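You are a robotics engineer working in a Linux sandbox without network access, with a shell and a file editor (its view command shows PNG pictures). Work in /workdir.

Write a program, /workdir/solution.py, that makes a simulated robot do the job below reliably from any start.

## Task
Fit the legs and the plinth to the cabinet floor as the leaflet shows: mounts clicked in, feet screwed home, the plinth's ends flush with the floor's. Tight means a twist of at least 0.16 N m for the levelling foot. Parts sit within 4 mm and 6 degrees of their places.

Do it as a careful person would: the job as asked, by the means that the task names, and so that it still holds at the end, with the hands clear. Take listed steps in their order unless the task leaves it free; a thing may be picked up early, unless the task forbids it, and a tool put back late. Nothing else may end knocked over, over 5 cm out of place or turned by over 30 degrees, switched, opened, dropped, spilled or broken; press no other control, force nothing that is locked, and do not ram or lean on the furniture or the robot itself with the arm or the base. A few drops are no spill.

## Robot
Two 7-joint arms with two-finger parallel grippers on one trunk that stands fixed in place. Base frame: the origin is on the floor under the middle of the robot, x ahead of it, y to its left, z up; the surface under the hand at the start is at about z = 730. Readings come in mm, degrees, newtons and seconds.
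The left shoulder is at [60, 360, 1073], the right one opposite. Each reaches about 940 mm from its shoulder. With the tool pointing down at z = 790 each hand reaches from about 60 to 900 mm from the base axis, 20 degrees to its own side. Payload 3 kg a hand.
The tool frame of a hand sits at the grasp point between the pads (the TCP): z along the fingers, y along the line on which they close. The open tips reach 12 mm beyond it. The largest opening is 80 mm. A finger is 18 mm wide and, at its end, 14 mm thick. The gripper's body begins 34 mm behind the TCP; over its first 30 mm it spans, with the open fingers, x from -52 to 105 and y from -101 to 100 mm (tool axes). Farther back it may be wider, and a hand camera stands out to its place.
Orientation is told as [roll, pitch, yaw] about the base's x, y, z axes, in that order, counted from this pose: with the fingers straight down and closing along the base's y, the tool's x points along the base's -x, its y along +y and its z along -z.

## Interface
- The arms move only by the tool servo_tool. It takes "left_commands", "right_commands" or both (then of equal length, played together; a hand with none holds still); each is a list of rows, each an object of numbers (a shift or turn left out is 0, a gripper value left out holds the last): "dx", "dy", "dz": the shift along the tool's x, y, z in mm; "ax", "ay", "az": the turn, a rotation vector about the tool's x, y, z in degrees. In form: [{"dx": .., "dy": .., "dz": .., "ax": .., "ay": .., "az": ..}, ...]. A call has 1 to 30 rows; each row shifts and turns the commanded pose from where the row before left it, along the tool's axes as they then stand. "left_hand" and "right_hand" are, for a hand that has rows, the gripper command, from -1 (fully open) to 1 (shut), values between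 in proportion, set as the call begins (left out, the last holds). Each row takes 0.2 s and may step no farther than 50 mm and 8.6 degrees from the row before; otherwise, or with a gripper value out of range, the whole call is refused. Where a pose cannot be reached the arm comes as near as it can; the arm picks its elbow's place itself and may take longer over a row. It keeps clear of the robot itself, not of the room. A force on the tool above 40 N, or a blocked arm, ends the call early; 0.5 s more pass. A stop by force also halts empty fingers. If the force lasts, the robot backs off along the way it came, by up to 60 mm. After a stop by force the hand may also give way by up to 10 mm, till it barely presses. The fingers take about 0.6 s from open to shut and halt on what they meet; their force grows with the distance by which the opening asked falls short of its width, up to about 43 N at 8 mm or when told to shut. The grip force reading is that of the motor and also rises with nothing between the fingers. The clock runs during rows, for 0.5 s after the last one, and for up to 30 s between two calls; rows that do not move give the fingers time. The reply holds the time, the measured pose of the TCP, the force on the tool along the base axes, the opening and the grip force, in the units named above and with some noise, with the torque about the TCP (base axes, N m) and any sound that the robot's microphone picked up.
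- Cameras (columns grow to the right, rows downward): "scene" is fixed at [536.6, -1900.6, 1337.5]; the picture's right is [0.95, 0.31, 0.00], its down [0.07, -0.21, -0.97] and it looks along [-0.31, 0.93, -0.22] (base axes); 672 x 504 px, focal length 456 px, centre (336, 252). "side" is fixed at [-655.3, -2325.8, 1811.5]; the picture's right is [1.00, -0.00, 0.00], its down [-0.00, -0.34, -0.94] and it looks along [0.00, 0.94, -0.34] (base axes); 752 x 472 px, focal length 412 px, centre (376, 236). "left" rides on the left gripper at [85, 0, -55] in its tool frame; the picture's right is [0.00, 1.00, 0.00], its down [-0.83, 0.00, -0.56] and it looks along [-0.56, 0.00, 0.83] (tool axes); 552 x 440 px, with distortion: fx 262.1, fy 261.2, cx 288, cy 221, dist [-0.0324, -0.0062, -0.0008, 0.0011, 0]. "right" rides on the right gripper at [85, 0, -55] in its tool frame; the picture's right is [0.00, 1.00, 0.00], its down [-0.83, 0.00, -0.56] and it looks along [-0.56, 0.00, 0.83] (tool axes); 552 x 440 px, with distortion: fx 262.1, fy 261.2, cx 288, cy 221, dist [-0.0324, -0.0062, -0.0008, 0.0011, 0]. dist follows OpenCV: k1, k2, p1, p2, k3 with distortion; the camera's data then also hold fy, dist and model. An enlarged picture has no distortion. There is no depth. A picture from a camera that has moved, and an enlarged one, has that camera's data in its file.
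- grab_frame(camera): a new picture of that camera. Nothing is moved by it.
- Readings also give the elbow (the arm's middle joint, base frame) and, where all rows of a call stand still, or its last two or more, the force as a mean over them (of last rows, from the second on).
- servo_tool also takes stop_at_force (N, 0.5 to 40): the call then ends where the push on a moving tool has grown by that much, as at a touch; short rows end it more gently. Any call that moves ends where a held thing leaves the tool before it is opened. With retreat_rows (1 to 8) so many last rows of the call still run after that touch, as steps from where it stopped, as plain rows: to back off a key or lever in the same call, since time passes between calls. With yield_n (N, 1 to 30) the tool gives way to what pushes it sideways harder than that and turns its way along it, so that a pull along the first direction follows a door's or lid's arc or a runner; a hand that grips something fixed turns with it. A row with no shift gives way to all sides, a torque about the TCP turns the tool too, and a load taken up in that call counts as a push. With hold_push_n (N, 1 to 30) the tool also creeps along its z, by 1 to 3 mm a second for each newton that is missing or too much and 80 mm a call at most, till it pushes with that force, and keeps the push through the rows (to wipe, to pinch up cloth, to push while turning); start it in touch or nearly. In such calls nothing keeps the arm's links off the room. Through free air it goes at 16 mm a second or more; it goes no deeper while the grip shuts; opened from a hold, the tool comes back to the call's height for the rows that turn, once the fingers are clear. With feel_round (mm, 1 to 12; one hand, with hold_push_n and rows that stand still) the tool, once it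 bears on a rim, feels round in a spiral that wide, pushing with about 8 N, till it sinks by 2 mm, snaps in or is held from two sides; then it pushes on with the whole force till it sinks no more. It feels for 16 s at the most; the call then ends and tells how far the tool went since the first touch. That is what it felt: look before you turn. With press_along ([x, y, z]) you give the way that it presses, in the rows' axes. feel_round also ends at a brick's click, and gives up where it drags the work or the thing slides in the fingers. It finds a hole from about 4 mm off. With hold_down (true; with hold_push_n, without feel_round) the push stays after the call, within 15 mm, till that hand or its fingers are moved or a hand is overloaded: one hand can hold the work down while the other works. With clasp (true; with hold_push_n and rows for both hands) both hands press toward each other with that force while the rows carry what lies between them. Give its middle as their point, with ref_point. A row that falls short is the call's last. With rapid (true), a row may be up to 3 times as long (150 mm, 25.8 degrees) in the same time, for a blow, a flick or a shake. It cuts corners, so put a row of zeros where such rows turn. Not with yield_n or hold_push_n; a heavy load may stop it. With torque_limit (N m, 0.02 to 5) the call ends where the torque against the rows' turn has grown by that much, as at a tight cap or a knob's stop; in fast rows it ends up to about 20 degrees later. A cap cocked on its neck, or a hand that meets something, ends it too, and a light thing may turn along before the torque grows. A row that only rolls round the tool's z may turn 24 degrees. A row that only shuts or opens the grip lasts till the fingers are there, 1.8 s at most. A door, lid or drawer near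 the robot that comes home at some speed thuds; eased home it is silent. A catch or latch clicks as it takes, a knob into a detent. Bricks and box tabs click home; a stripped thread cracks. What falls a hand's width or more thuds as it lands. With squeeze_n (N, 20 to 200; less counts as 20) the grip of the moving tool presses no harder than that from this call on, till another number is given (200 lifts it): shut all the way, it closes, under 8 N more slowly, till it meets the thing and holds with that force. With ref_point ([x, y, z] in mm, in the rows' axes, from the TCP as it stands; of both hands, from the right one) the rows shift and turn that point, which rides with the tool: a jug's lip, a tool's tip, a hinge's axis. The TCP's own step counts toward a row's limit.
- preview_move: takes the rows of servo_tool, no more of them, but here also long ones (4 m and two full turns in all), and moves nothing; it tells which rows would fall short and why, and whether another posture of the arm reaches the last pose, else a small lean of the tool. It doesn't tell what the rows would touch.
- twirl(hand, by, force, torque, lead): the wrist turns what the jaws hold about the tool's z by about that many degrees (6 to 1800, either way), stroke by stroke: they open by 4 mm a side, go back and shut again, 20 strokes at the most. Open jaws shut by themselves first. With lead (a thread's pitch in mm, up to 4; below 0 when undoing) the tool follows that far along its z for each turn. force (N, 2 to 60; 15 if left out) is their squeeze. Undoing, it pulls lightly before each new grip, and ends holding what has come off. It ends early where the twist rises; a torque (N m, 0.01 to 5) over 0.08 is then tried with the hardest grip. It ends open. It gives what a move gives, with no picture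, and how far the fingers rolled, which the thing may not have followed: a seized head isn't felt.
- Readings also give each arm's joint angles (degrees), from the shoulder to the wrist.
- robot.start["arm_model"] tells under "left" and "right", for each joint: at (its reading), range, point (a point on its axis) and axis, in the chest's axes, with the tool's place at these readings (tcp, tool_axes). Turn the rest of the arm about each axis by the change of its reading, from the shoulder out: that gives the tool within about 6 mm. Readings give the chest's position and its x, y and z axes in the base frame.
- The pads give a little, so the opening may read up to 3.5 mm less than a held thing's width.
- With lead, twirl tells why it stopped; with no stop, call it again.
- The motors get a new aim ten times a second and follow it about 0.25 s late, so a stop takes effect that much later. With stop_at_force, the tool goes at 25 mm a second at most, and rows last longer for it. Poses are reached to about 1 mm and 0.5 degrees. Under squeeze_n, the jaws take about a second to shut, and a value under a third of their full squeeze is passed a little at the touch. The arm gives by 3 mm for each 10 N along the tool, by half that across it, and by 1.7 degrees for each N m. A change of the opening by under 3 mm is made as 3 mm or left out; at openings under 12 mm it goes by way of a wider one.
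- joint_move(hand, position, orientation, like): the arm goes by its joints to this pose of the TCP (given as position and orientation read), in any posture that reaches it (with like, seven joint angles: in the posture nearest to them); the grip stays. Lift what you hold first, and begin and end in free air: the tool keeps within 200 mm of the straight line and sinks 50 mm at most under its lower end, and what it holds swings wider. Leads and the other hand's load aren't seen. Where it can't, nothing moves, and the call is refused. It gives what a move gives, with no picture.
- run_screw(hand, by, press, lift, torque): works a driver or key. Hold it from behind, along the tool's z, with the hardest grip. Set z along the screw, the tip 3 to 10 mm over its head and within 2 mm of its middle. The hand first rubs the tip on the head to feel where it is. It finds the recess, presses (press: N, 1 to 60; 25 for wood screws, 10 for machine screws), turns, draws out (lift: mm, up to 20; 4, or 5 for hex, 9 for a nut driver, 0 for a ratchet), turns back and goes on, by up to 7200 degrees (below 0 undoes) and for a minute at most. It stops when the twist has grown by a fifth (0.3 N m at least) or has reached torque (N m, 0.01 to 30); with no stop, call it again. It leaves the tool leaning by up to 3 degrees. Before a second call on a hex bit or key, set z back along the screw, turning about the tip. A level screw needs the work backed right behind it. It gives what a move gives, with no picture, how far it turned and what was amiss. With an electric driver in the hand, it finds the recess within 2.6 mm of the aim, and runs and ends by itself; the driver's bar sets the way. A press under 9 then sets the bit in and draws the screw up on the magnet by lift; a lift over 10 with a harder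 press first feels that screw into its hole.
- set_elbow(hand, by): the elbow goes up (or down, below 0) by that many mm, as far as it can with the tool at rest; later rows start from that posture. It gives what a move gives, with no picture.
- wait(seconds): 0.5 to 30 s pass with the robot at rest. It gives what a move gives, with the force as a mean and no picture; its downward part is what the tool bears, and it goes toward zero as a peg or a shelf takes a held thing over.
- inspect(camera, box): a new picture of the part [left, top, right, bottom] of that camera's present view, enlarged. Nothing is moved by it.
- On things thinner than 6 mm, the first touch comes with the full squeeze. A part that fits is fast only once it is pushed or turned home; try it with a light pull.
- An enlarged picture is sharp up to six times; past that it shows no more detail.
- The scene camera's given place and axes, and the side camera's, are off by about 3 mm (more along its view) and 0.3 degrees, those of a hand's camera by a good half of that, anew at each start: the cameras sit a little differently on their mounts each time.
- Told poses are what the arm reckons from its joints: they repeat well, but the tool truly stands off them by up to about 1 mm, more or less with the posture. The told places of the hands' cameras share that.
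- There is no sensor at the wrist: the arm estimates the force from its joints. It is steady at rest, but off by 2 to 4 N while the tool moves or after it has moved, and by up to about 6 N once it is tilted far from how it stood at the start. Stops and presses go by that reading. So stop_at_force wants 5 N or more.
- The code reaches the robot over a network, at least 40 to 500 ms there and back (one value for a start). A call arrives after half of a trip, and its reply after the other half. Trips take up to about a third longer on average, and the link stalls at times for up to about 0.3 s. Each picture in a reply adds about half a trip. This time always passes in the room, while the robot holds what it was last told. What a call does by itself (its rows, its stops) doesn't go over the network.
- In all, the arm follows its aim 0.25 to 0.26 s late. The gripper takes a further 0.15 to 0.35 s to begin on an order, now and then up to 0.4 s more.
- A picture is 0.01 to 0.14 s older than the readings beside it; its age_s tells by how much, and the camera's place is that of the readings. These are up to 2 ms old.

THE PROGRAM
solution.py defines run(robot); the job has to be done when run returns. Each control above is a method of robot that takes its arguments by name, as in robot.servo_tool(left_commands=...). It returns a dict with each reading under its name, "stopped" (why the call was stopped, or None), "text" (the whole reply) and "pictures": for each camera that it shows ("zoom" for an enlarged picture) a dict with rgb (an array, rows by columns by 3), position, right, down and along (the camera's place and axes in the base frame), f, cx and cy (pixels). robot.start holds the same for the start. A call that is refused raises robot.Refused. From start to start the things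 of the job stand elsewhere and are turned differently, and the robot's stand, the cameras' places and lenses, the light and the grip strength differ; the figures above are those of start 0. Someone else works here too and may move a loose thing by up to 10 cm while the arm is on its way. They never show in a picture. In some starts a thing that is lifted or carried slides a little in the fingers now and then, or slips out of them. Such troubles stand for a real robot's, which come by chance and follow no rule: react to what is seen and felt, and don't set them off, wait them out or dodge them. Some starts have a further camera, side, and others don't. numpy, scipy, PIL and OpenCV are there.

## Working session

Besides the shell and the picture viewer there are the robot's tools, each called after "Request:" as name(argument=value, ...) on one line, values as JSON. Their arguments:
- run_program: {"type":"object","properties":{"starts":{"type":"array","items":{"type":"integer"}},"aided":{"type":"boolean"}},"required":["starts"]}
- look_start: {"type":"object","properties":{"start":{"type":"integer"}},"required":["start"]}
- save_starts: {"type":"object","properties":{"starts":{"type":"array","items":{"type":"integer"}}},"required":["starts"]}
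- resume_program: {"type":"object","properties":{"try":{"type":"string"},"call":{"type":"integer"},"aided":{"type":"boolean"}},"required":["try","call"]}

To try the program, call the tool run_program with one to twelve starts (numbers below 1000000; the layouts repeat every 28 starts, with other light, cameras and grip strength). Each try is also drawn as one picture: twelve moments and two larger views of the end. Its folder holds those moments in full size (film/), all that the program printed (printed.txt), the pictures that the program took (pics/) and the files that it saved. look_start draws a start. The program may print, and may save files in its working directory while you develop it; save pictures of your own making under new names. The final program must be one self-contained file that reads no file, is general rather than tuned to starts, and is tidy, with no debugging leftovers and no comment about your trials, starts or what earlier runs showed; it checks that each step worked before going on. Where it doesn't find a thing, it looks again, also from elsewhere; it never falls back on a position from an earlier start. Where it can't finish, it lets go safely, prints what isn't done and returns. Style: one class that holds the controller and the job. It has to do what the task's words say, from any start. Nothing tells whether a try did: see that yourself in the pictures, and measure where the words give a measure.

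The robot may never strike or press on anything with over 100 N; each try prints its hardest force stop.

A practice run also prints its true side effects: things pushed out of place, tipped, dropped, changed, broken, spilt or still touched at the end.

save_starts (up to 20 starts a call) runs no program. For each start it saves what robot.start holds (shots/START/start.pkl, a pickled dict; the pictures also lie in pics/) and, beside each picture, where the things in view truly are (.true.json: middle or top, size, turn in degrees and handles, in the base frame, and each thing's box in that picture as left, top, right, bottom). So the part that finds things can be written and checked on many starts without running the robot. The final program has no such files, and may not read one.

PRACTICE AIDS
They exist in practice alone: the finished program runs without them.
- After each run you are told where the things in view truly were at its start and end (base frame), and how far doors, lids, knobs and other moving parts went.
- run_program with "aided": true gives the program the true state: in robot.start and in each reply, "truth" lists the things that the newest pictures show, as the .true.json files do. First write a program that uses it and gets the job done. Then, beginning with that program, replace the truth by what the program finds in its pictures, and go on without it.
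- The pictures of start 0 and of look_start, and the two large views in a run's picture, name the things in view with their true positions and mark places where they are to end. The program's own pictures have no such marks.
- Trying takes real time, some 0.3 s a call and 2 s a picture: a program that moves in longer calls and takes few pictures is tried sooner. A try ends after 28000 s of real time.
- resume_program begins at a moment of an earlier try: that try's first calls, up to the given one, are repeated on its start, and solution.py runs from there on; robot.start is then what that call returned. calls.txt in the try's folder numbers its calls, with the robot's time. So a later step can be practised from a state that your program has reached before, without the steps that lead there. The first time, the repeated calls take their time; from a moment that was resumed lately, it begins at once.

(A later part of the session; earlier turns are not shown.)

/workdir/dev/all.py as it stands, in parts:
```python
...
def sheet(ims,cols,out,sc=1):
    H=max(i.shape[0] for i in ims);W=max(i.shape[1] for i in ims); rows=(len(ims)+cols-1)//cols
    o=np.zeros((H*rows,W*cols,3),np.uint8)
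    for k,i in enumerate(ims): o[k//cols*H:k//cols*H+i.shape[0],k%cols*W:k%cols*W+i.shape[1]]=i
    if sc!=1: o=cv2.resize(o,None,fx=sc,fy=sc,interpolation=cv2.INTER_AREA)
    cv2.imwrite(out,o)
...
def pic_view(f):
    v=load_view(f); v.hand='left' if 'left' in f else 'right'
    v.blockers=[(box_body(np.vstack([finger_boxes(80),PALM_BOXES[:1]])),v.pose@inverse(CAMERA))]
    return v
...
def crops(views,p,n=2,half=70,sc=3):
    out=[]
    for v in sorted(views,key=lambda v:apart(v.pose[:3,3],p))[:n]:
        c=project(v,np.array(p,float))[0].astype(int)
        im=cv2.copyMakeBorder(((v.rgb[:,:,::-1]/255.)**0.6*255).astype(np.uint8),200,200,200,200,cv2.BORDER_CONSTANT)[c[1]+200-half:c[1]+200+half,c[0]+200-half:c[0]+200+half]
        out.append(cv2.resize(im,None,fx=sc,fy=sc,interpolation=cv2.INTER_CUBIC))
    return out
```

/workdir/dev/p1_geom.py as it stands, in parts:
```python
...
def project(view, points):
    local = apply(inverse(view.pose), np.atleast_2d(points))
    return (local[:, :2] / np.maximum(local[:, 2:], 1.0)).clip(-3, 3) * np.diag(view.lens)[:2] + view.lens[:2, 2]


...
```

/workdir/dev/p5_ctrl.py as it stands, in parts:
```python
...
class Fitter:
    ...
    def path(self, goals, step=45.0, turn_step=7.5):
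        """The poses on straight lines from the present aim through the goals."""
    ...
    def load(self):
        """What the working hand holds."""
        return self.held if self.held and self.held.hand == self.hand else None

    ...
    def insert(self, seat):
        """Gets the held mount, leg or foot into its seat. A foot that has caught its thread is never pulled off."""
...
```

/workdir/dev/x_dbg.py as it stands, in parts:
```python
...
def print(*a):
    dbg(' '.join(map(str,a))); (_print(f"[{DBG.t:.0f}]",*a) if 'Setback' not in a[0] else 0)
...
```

```bash
cd /workdir && ls runs/060_start70/pics | tail -70 | tr '\n' ' '; ls runs/060_start70/state* | tail -5; cat > /tmp/pl8.py <<'EOF'
import sys,re,os; sys.path.insert(0,'/workdir/dev')
exec(open('/workdir/dev/all.py').read())
ims=[]
for s in (14,42,70,6,19,24,12,21):
    im=cv2.imread(f'runs/060_start{s}/film.png'); print(im.shape); break
EOF
python3 /tmp/pl8.py; ls runs/060_start70/film
```

```text
852_right.json 852_right.png 857_left.json 857_left.png 860_left.json 860_left.png 863_left.json 863_left.png 866_left.json 866_left.png 874_left.json 874_left.png 877_left.json 877_left.png 880_left.json 880_left.png 883_left.json 883_left.png 889_right.json 889_right.png 892_right.json 892_right.png 895_right.json 895_right.png 898_right.json 898_right.png 903_right.json 903_right.png 908_right.json 908_right.png 911_right.json 911_right.png 914_right.json 914_right.png 917_right.json 917_right.png 922_left.json 922_left.png 925_left.json 925_left.png 928_left.json 928_left.png 931_left.json 931_left.png 934_left.json 934_left.png 941_left.json 941_left.png 951_left.json 951_left.png 954_left.json 954_left.png 959_right.json 959_right.png 966_right.json 966_right.png 974_right.json 974_right.png 977_right.json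 977_right.png 981_right.json 981_right.png 987_right.json 987_right.png 991_right.json 991_right.png 994_right.json 994_right.png 997_right.json 997_right.png runs/060_start70/state_1528.8.pkl
runs/060_start70/state_1548.1.pkl
runs/060_start70/state_1686.3.pkl
runs/060_start70/state_1813.3.pkl
runs/060_start70/state_1961.6.pkl
(1000, 1280, 3)
00_0s.png
01_75s.png
02_135s.png
03_189s.png
04_294s.png
05_455s.png
06_703s.png
07_918s.png
08_1138s.png
09_1349s.png
10_1689s.png
11_2001s.png
```

```bash
cd /workdir && cat > /tmp/plv.py <<'EOF'
import sys,re,os; sys.path.insert(0,'/workdir/dev')
exec(open('/workdir/dev/all.py').read())
TRUE={14:(467,-48,746),42:(557,-34,809),70:(628,-48,798),6:(639,-82,793),19:(637,-49,792),24:(721,39,760),12:(429,-38,735),21:(404,26,735),3:(639,-50,800),9:(508,-57,804),1:(817,-113,778)}
def sweeps(s):
    fs=sorted((f for f in glob.glob(f'/workdir/runs/060_start{s}/pics/*.png') if ('left' in f or 'right' in f) and '/000_' not in f),key=lambda f:int(f.split('/')[-1].split('_')[0]))
    js=[json.load(open(f[:-4]+'.json')) for f in fs]
    fs=[f for f,j in zip(fs,js) if j['position'][2]>1100 and j['along'][2]<-0.93]
    n=len(re.findall('plinth found',open(f'/workdir/runs/060_start{s}/log.txt').read()))
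    k=2*n+(n==3)
    fs=fs[-8*k:]
    return [fs[8*i:8*i+8] for i in range(k)]
EOF
cat > /tmp/pl8.py <<'EOF'
exec(open('/tmp/plv.py').read())
ims=[]
for s in (14,42,70,6,19,24):
    sw=sweeps(s); views=[pic_view(f) for f in sw[0]]
    p=np.array(TRUE[s]); 
    ims+=crops(sorted(views,key=lambda v:np.linalg.norm(project(v,p)[0]-v.size/2))[:2],p,2,110,2)
sheet(ims,4,'/tmp/m.png')
EOF
python3 /tmp/pl8.py
```

```text
(no output)
```

View /tmp/m.png

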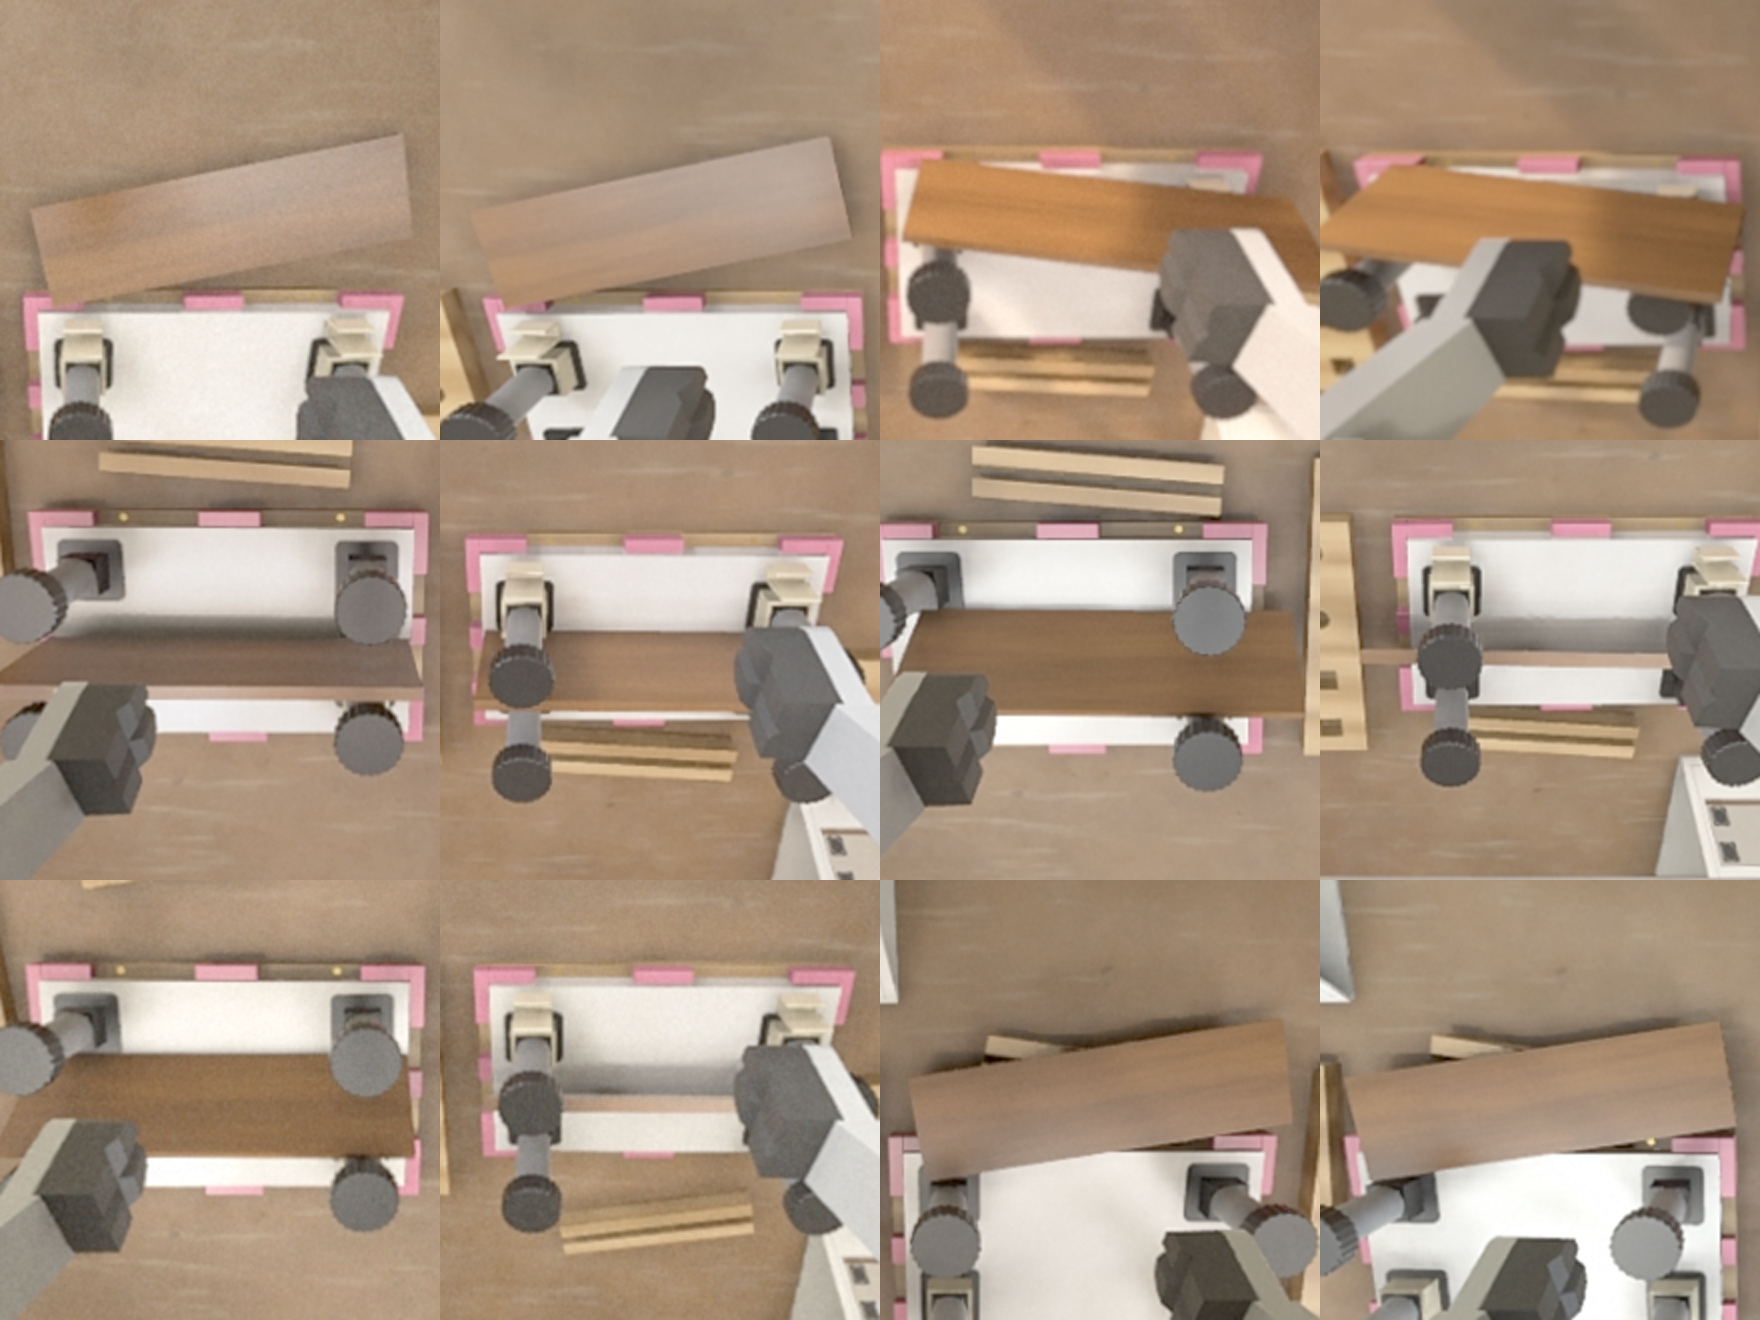

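```bash
cd /workdir; ls; wc -l dev/p*.py; cat dev/build.sh; cat dev/ed.py
```

```text
dev
dev_bak_032
dev_bak_034
dev_bak_035
dev_bak_041
dev_bak_044
dev_bak_045
dev_bak_048
dev_bak_049
pics
runs
shots
solution.py
start0
   316 dev/p1_geom.py
    98 dev/p2_models.py
   306 dev/p3_find.py
   183 dev/p4_plan.py
  1121 dev/p5_ctrl.py
   130 dev/p6_plinth.py
    45 dev/p7_work.py
     4 dev/p9_run.py
  2203 total
#!/bin/sh
# build.sh            : debug build      build.sh final : clean build      build.sh file.py : experiment instead of p9
cd /workdir
if [ "$1" = final ]; then cat dev/p[0-9]_*.py | grep -v '#DBG' > solution.py
elif [ -n "$1" ]; then cat dev/p[0-8]_*.py dev/x_dbg.py "$1" > solution.py
else cat dev/p[0-8]_*.py dev/x_dbg.py dev/p9_run.py > solution.py; fi
python3 -m py_compile solution.py && rm -rf __pycache__

import re
class Ed:
    def __init__(s,p): s.p='/workdir/dev/'+p; s.s=open(s.p).read()
    def rep(s,a,b,all=False):
        assert s.s.count(a)>=1,a
        assert all or s.s.count(a)==1,('many',a)
        s.s=s.s.replace(a,b); s.save()
    def method(s,name,new):
        m=re.search(r'    def '+name+r'\(.*?(?=\n    def |\n    # -----|\Z)',s.s,re.S); assert m,name
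        s.s=s.s[:m.start()]+(new.strip('\n')+'\n' if new else '')+s.s[m.end()+(0 if new else 1):]; s.save()
    def func(s,name,new):
        m=re.search(r'^def '+name+r'\(.*?(?=\n\n\n|\Z)',s.s,re.S|re.M); assert m,name
        s.s=s.s[:m.start()]+new.strip('\n')+s.s[m.end():]; s.save()
    def save(s): open(s.p,'w').write(s.s)
```

```bash
cd /workdir; cat dev/p1_geom.py dev/p2_models.py
```

```text
"""Fits leg mounts, plinth clips, legs, levelling feet and the plinth to a cabinet floor.

Lengths are in mm and poses are 4x4 matrices in the robot's base frame.
"""
from contextlib import suppress
from functools import lru_cache
from itertools import islice, product
from types import SimpleNamespace as Record

import cv2
import numpy as np
from scipy import ndimage
from scipy.spatial.transform import Rotation

X, Y, Z = np.eye(3)


# ---------------------------------------------------------------- poses

def turn(axis, degrees):
    return cv2.Rodrigues(np.radians(degrees) * np.asarray(axis, float))[0]


def pose(rotation=np.eye(3), position=(0, 0, 0)):
    out = np.eye(4)
    out[:3, :3], out[:3, 3] = rotation, position
    return out


def inverse(frame):
    return pose(frame[:3, :3].T, -frame[:3, :3].T @ frame[:3, 3])


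def apply(frame, points):
    return np.asarray(points, float) @ frame[:3, :3].T + frame[:3, 3]


def shifted(frame, by):
    return pose(frame[:3, :3], frame[:3, 3] + by)


def turned(frame, rotation, about):
    """A pose turned, in the axes that it is given in, about one of its own points."""
    return pose(rotation @ frame[:3, :3], apply(frame, about) - rotation @ frame[:3, :3] @ about)


def unit(vector):
    return vector / np.maximum(np.linalg.norm(vector, axis=-1, keepdims=True), 1e-9)


def turn_between(first, second):
    """Rotation vector (degrees, base axes) from one pose's orientation to another's."""
    return Rotation.from_matrix(second[:3, :3] @ first[:3, :3].T).as_rotvec(degrees=True)


def distance(first, second):
    return float(np.linalg.norm(first[:3, 3] - second[:3, 3]))


def angle(first, second):
    return float(np.degrees(np.arccos(np.clip(((first[:3, :3] * second[:3, :3]).sum() - 1) / 2, -1, 1))))


def lean(frame):
    """Degrees between a pose's z axis and straight up."""
    return float(np.degrees(np.arccos(np.clip(frame[2, 2], -1, 1))))


def heading(vector):
    return float(np.degrees(np.arctan2(vector[1], vector[0])))


def wrapped(degrees, period=360):
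    return (degrees + period / 2) % period - period / 2


# ---------------------------------------------------------------- shapes

def circle(radius, x=0.0, y=0.0, sides=32):
    angles = np.arange(sides) * 2 * np.pi / sides
    return np.c_[x + radius * np.cos(angles), y + radius * np.sin(angles)]


def rectangle(x0, x1, y0, y1):
    return np.array([[x0, y0], [x1, y0], [x1, y1], [x0, y1]], float)


def square(side):
    return rectangle(-side / 2, side / 2, -side / 2, side / 2)


def rounded_square(side, radius):
    angles = np.radians(np.linspace(0, 90, 5))
    corner = side / 2 - radius + radius * np.c_[np.cos(angles), np.sin(angles)]
    return np.vstack([corner @ turn(Z, 90 * k)[:2, :2].T for k in range(4)])


def prism(outline, bottom, top, holes=(), soft=False):
    """An upright convex prism with holes in its top. Soft edges only count as outlines."""
    along = unit(np.roll(outline, -1, 0) - outline)
    walls = np.c_[along[:, 1], -along[:, 0], np.zeros(len(outline))]
    lower, upper = (np.c_[outline, np.full(len(outline), z)] for z in (bottom, top))
    edges = []
    for i in range(len(outline)):
        j = (i + 1) % len(outline)
        edges.append((upper[i], upper[j], Z, walls[i], soft))
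        edges.append((lower[i], lower[j], -Z, walls[i], soft))
        edges.append((lower[j], upper[j], walls[i], walls[j], soft or len(outline) > 4))
    for hole in holes:
        rim = np.c_[hole, np.full(len(hole), top)]
        for a, b in zip(rim, np.roll(rim, -1, 0)):
            edges.append((a, b, Z, np.cross(Z, unit(b - a)), soft))
    offsets = np.r_[(walls * lower).sum(1), top, -bottom]
    return Record(corners=np.vstack([lower, upper]), normals=np.vstack([walls, Z, -Z]), offsets=offsets, edges=edges)


def rod(radius, x, bottom, top):
    """An upright cylinder of which only the sides count as edges."""
    solid = prism(circle(radius, x, sides=16), bottom, top)
    solid.edges = solid.edges[2::3]
    return solid


def shape(*solids, spacing=2.0, most=100):
    """Solids joined to one body, with points along its edges for matching and over its skin for clearance."""
    rows, skin = [], []
    for solid in solids:
        for a, b, face, other, outline_only in solid.edges:
            count = int(np.clip(np.linalg.norm(b - a) / spacing + 0.37, 1, most))
            for share in (np.arange(count) + 0.5) / count:
                rows.append(np.r_[a + share * (b - a), unit(b - a), face, other, outline_only])
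        skin.append(solid.corners)
    rows = np.array(rows)
    skin = np.vstack(skin + [rows[:, :3]])
    skin = skin[np.unique(np.round(skin / 4), axis=0, return_index=True)[1]]
    corners = np.vstack([solid.corners for solid in solids])
    return Record(solids=solids, points=rows[:, :3], tangents=rows[:, 3:6], faces=rows[:, 6:9], others=rows[:, 9:12],
                  outline_only=rows[:, 12] > 0, skin=skin, corners=corners,
                  middle=(corners.min(0) + corners.max(0)) / 2)


def hidden(solids, points, eye, grow=-0.1):
    """Which points lie behind or inside the solids, seen from the eye."""
    out = np.zeros(len(points), bool)
    for solid in solids:
        outside = points @ solid.normals.T - (solid.offsets + grow)
        rate = (eye - points) @ solid.normals.T
        crossing = -outside / np.where(np.abs(rate) < 1e-9, 1e-9, rate)
        enters = np.where(rate < -1e-9, crossing, 0).max(1).clip(0)
        leaves = np.where(rate < -1e-9, 1, crossing).min(1).clip(None, 1)
        out |= enters < leaves
    return out


# ---------------------------------------------------------------- pictures

def make_view(picture):
    """A picture without distortion, its camera's pose (x right, y down, z along) and what stands in front of it."""
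    axes = Rotation.from_matrix(np.c_[picture["right"], picture["down"], picture["along"]]).as_matrix()
    fx, fy = picture["f"], picture.get("fy", picture["f"])
    lens = np.array([[fx, 0, picture["cx"] - 0.5], [0, fy, picture["cy"] - 0.5], Z])
    rgb = np.asarray(picture["rgb"])
    size = rgb.shape[1::-1]
    if np.any(picture.get("dist", 0)):
        maps = cv2.initUndistortRectifyMap(lens, np.array(picture["dist"], float), None, lens, size, cv2.CV_32FC1)
        rgb = cv2.remap(rgb, *maps, cv2.INTER_CUBIC, borderMode=cv2.BORDER_REPLICATE)
    return Record(rgb=rgb, pose=pose(axes, picture["position"]), lens=lens, size=np.array(size),
                  blurred={}, blockers=[])


def project(view, points):
    local = apply(inverse(view.pose), np.atleast_2d(points))
    return (local[:, :2] / np.maximum(local[:, 2:], 1.0)).clip(-3, 3) * np.diag(view.lens)[:2] + view.lens[:2, 2]


def in_picture(view, pixels, border=2):
    return ((pixels >= border) & (pixels <= view.size - 1 - border)).all(1)


def blocked(view, points):
    out = np.zeros(len(points), bool)
    for body, at in view.blockers:
        back = inverse(at)
        out |= hidden(body.solids, apply(back, points), apply(back, view.pose[:3, 3]), grow=0.6)
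    return out


def log_image(view, step=1):
    if step not in view.blurred:
        view.blurred[step] = np.log(cv2.GaussianBlur(view.rgb.astype(np.float32), (0, 0), 0.8 * step) + 14)
    return view.blurred[step]


def sample(image, pixels):
    return cv2.remap(image, pixels.astype(np.float32), None, cv2.INTER_LINEAR, borderMode=cv2.BORDER_REPLICATE)


def edge_marks(image, faint):
    """An image's edges as the cosine and sine of twice their direction, so that crossing edges cancel."""
    gx, gy = cv2.Sobel(image, -1, 0, 1), cv2.Sobel(image, -1, 1, 0)
    xx, yy, xy = (cv2.GaussianBlur(cv2.transform(item, np.ones((1, 3))), (0, 0), 0.7)
                  for item in (gx * gx, gy * gy, gx * gy))
    return np.stack([yy - xx, -2 * xy]) / (cv2.dilate(xx + yy, np.ones((3, 3))) + faint)


def visible_edges(view, body, at):
    """The indices of the body's edge points that the picture should show."""
    eye = apply(inverse(at), view.pose[:3, 3])
    facing, other = (((eye - body.points) * normals).sum(1) > 0 for normals in (body.faces, body.others))
    index = np.flatnonzero(np.where(body.outline_only, facing ^ other, facing | other))
    index = index[in_picture(view, project(view, apply(at, body.points[index])), 3)]
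    index = index[~hidden(body.solids, body.points[index], eye)]
    return index[~blocked(view, apply(at, body.points[index]))]


def edge_stencil(view, body, at):
    """The pixels of the body's visible edges, and their directions in the form of edge marks."""
    index = visible_edges(view, body, at)[::2]
    points = apply(at, body.points[index])
    pixels = project(view, points)
    along = project(view, points + 0.1 * body.tangents[index] @ at[:3, :3].T) - pixels
    doubled = 2 * np.arctan2(along[:, 0], along[:, 1])
    return pixels, np.float32([np.cos(doubled), np.sin(doubled)]) / (len(index) + 20)


def slides(view, body, starts, spread):
    """The starts, shifted to where the picture matches their edges, best first. Spread: covariance of the shift."""
    shown = body.points[visible_edges(view, body, starts[0])]
    if len(shown) < 3:
        return starts
    centre = apply(starts[0], shown.mean(0))
    rates = (project(view, centre + np.eye(3)) - project(view, centre)).T
    step = int(np.clip(0.7 * np.linalg.norm(rates, 2) + 0.5, 1, 4))
    lateral = rates @ spread @ rates.T / step ** 2
    reach = int(min(3.5 * np.sqrt(lateral.diagonal().max()) + 1, 45))
    offsets = np.mgrid[-reach:reach + 1, -reach:reach + 1][::-1].transpose(1, 2, 0)
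    likely = np.exp(-0.01 * (offsets @ np.linalg.inv(lateral) * offsets).sum(2))
    marks = np.pad(edge_marks(log_image(view, step)[::step, ::step].copy(), 0.04), ((0, 0), (reach,) * 2, (reach,) * 2))
    windows = np.lib.stride_tricks.sliding_window_view(marks, likely.shape, (1, 2))
    ray, found = unit(centre - view.pose[:3, 3]), [(0, starts[0])]
    deeper = 1.5 * ray / np.sqrt(ray @ np.linalg.solve(spread, ray))
    for start in (shifted(start, k * deeper) for start in starts for k in ((0, 1, -1) if deeper @ ray > 3 else (0,))):
        pixels, stencil = edge_stencil(view, body, start)
        columns, rows = np.int32(pixels / step).T
        merit = np.einsum("ij,ijkl->kl", stencil, windows[:, rows, columns]) * likely
        peaks = (merit == ndimage.maximum_filter(merit, 5)) & (merit > 0.75 * merit.max())
        found += [(value, shifted(start, spread @ rates.T @ np.linalg.solve(lateral, offset) / step))
                  for value, offset in zip(merit[peaks], offsets[peaks])]
    return [start for _, start in sorted(found, key=lambda each: -each[0])]


def match_edges(view, body, at, reach):
    """For the body's visible edge points: how far (mm, across the edge) the picture shows an edge, and how clearly."""
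    index = visible_edges(view, body, at)
    if len(index) < 3:
        return None
    points, tangents = apply(at, body.points[index]), body.tangents[index] @ at[:3, :3].T
    across = unit(np.cross(points - view.pose[:3, 3], tangents))
    pixels = project(view, points)
    along = unit(project(view, points + 0.1 * tangents) - pixels)
    normal = along[:, ::-1] * [1, -1]
    scale = ((project(view, points + 0.1 * across) - pixels) * normal).sum(1) / 0.1
    normal, scale = normal * np.sign(scale)[:, None], np.abs(scale).clip(1e-3)
    span = max(reach * np.median(scale), 2.0)
    step = 1 if span < 12 else 2 if span < 26 else 4
    offsets = np.arange(-int(span / step) - 3, int(span / step) + 4) * step
    lines = pixels[:, None] + offsets[None, :, None] * normal[:, None]
    profile = sum(sample(log_image(view, step), lines + k * step * along[:, None]) for k in (-1.5, 0, 1.5)) / 3
    slope = np.linalg.norm(profile[:, 2:] - profile[:, :-2], axis=2) / np.sqrt(3)
    before, here, after = slope[:, :-2], slope[:, 1:-1], slope[:, 2:]
    merit = (here >= before) * (here >= after) * here / (here + 0.12) * np.exp(-(offsets[2:-2] / span) ** 2)
    rows, best = np.arange(len(index)), merit.argmax(1)
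    before, here, after = before[rows, best], here[rows, best], after[rows, best]
    between = 0.5 * (after - before) / np.maximum(2 * here - before - after, 1e-6)
    peak = offsets[2:-2][best] + step * between.clip(-1, 1)
    return Record(index=index, points=points, across=across, miss=peak / scale, grain=1 / np.median(scale),
                  clarity=here ** 2 / (here ** 2 + 0.045 ** 2) * (merit[rows, best] > 0))


def edge_terms(found, about, reach):
    """Rows, residuals and robust weights of the least squares problem for a small turn about a point and a shift."""
    rows = np.c_[np.cross(found.points - about, found.across) * np.pi / 180, found.across]
    spread = max(reach / 3, 0.6 * found.grain)
    weight = found.clarity / (1 + (found.miss / spread) ** 2) ** 2 / max(spread, 0.3) ** 2
    return rows, found.miss, weight


def fit_pose(views, body, start, slack, reaches=(4, 3, 2, 2, 1.2, 0.8, 0.6), axes=np.eye(3)):
    """Moves a body till its edges lie on the pictures'. Slack: expected error of the start about and along the axes."""
    at, about = start, apply(start, body.middle)
    both = np.kron(np.eye(2), axes)
    prior = both @ np.diag(1 / np.square(slack)) @ both.T
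    for reach in reaches:
        centre = apply(at, body.middle)
        matrix, vector = prior.copy(), -prior @ np.r_[turn_between(start, at), centre - about]
        for view in views:
            found = match_edges(view, body, at, reach)
            if found:
                rows, miss, weight = edge_terms(found, centre, reach)
                matrix += (rows.T * weight) @ rows
                vector += (rows.T * weight) @ miss
        step = np.linalg.solve(matrix, vector)
        rotation = Rotation.from_rotvec(step[:3], degrees=True).as_matrix() @ at[:3, :3]
        at = pose(rotation, centre + step[3:] - rotation @ body.middle)
    return at


def edge_score(views, body, at, within=0.6):
    """The share of the body's visible edges that the pictures confirm."""
    marks = []
    for view in views:
        found = match_edges(view, body, at, 1.5 * within)
        if found:
            marks.append(found.clarity * np.exp(-(found.miss / max(within, found.grain)) ** 2))
    marks = np.concatenate(marks or [[]])
    return float(marks.sum() / max(len(marks), 25))


# ---------------------------------------------------------------- the things and the hand

TABLE = 730.0
FLOOR_TOP = TABLE + 26
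SEATS = [(55, -112), (55, 112), (-40, -112), (-40, 112)]
FRONT = (2, 3)
NEEDED = {"mount": 4, "clip": 2, "leg": 4, "foot": 4}
PLATE, LEG_LENGTH, CHANNEL = 3.0, 77.5, 37.2

SOCKET = prism(rounded_square(51.9, 5.7), 0.1, 2.9, soft=True), prism(square(30.15), 3, 24, [square(22.7)])
SHAPES = {
    "mount": shape(*SOCKET, *(prism(circle(3.9, x, sides=12), -10.6, 0, soft=True) for x in (-16, 16))),
    "seated mount": shape(*SOCKET),
    "clip": shape(prism(square(37.4), 0, 18, [square(31)]), prism(rectangle(18, 30, -6, 6), 0, 17.95, soft=True),
                  prism(rectangle(29.2, 31.6, -15.85, 15.85), 0, 33.6, soft=True),
                  prism(rectangle(42.9, 45.4, -15.85, 15.85), 0, 17.6, soft=True),
                  prism(rectangle(31, 43.5, -15.8, 15.8), 0, 3.1, soft=True)),
    "leg": shape(prism(rounded_square(22.1, 1.0), 0, 20.8, soft=True),
                 prism(circle(14.55), 20.8, LEG_LENGTH, [circle(10.28)]), spacing=1.4),
    "foot": shape(prism(circle(22.9, sides=48), 0, 15.7), prism(circle(8.8, sides=16), -13, 0, soft=True)),
    "floor": shape(prism(rectangle(-90, 90, -150, 150), -8, 0,
                         [circle(4.25, x, y + dy, 24) for x, y in SEATS for dy in (-16, 16)], soft=True), spacing=4),
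    "plinth": shape(prism(rectangle(-5, 5, -150, 150), 0, 85), spacing=4),
    "stand": shape(prism(rectangle(-5, 5, -150, 150), 0, 85),
                   *(prism(rectangle(x, x + 12.5, -100.5, 100.5), -6, 14.5) for x in (-18, 5.5)), spacing=1.3, most=40),
    "mount board": shape(prism(rectangle(-80, 80, -85, 85), 0, 18), spacing=5),
    "leg board": shape(prism(rectangle(-130, 130, -75, 75), 0, 20), spacing=5),
    "leaflet": shape(prism(rectangle(0, 340, -210, 210), -1, 0, soft=True), spacing=6),
}
JIG = shape(prism(rectangle(-104, 104, -164, 164), -26, -5), spacing=50)
PEGS = shape(rod(3.9, -16, -9.5, -3), rod(3.9, 16, -9.5, -3), spacing=0.4)
RAILS = shape(prism(rectangle(-20, 20, -102, 102), -6, 16), spacing=50)

# The share of a thing's edges that a close picture has to confirm for it to count as seen, and as seen for sure.
SEEN = {"mount": 0.5, "clip": 0.55, "leg": 0.5, "foot": 0.4, "floor": 0.6, "plinth": 0.5}
SURE = {"mount": 0.7, "clip": 0.75, "leg": 0.65, "foot": 0.6, "floor": 0.8, "plinth": 0.7}

# How each thing may lie: its turn from upright, the yaw after which it looks the same, the steps to try and a weight.
RESTS = {
    "mount": [(turn(X, 0), 90, 10, 1), (turn(X, 27), 360, 15, 0.95), (turn(X, 118), 360, 15, 0.85),
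              (turn(Y, 118), 360, 15, 0.85), (turn(X, 180), 90, 15, 0.85)],
    "clip": [(turn(X, 0), 360, 10, 1), (turn(X, 90), 360, 15, 0.85), (turn(X, -90), 360, 15, 0.85),
             (turn(Y, 90), 360, 15, 0.85), (turn(Y, -90), 360, 15, 0.85), (turn(Y, 131), 360, 15, 0.85),
             (turn(Y, -162), 360, 15, 0.85)],
    "leg": [(turn(X, 0), 90, 90, 1), (turn(X, 90), 360, 10, 0.95), (turn(X, 180), 90, 30, 0.85)],
    "foot": [(turn(X, 0), 360, 360, 1), (turn(X, 39), 360, 20, 0.95), (turn(X, 90), 360, 15, 0.85),
             (turn(X, 180), 360, 360, 0.85)],
    "floor": [(turn(X, 0), 360, 2, 1)],
    "plinth": [(turn(Z, -30) @ turn(Y, degrees), 60, 1, 1) for degrees in range(-30, 31, 10)],
    "stand": [(turn(X, 0), 180, 1, 1)],
    "mount board": [(turn(X, 0), 180, 2, 1)],
    "leg board": [(turn(X, 0), 180, 2, 1)],
    "leaflet": [(turn(Z, -25) @ turn(Y, -57), 50, 1, 1)],
}

DOWN = np.diag([-1.0, 1.0, -1.0])
CAMERA = pose(np.c_[Y, [-0.8269, 0, -0.5624], [-0.5624, 0, 0.8269]], [85, 0, -55])
HANDS = ("left", "right")
ROW_KEYS = ("dx", "dy", "dz", "ax", "ay", "az")
SIDE = {"left": 1, "right": -1}
OTHER = {"left": "right", "right": "left"}


def finger_boxes(gap):
    """The fingers in the tool's frame, as rows of x0, x1, y0, y1, z0, z1."""
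    half = gap / 2
    boxes = np.array([[-9, 9, half, half + 14, -6, 12], [-10, 10, half + 7, half + 21, -16, -6],
                      [-11, 11, half + 11, half + 27, -34, -16]])
    return np.vstack([boxes, boxes[:, [0, 1, 3, 2, 4, 5]] * [1, 1, -1, -1, 1, 1]])


PALM_BOXES = np.array([[-19, 19, -103, 103, -70, -34], [-28, 28, -103, 103, -150, -70], [-54, -19, -18, 18, -84, -45],
                       [72, 110, -15, 15, -85, -47], [19, 80, -8, 8, -100, -70]], float)


def box_body(boxes):
    return Record(solids=[prism(rectangle(*box[:4]), *box[4:]) for box in boxes])


def tool_pose(position, yaw=0.0, tilt=(0, 0, 0)):
    """The tool pointing down, turned by yaw and then leant by a level rotation vector."""
    return pose(turn(tilt, 1) @ turn(Z, yaw) @ DOWN, position)


def yaw_and_tilt(tool):
    x, y, z = tool[:3, 2]
    tilt = unit(np.array([y, -x, 0])) * np.degrees(np.arctan2(np.hypot(x, y), -z))
    return heading(turn(tilt, -1) @ -tool[:3, 0]), tilt


def viewpoint(target, away, slope, bearing, facing_back=False):
    """The tool pose whose camera looks at a point from that far, down that slope and along that bearing."""
    pitch = 55.8 - slope if not facing_back else 124.2 - slope
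    tool = tool_pose((0, 0, 0), bearing + 180 * facing_back, -pitch * turn(Z, bearing) @ Y)
    camera = tool @ CAMERA
    return shifted(tool, target - away * camera[:3, 2] - camera[:3, 3])
```

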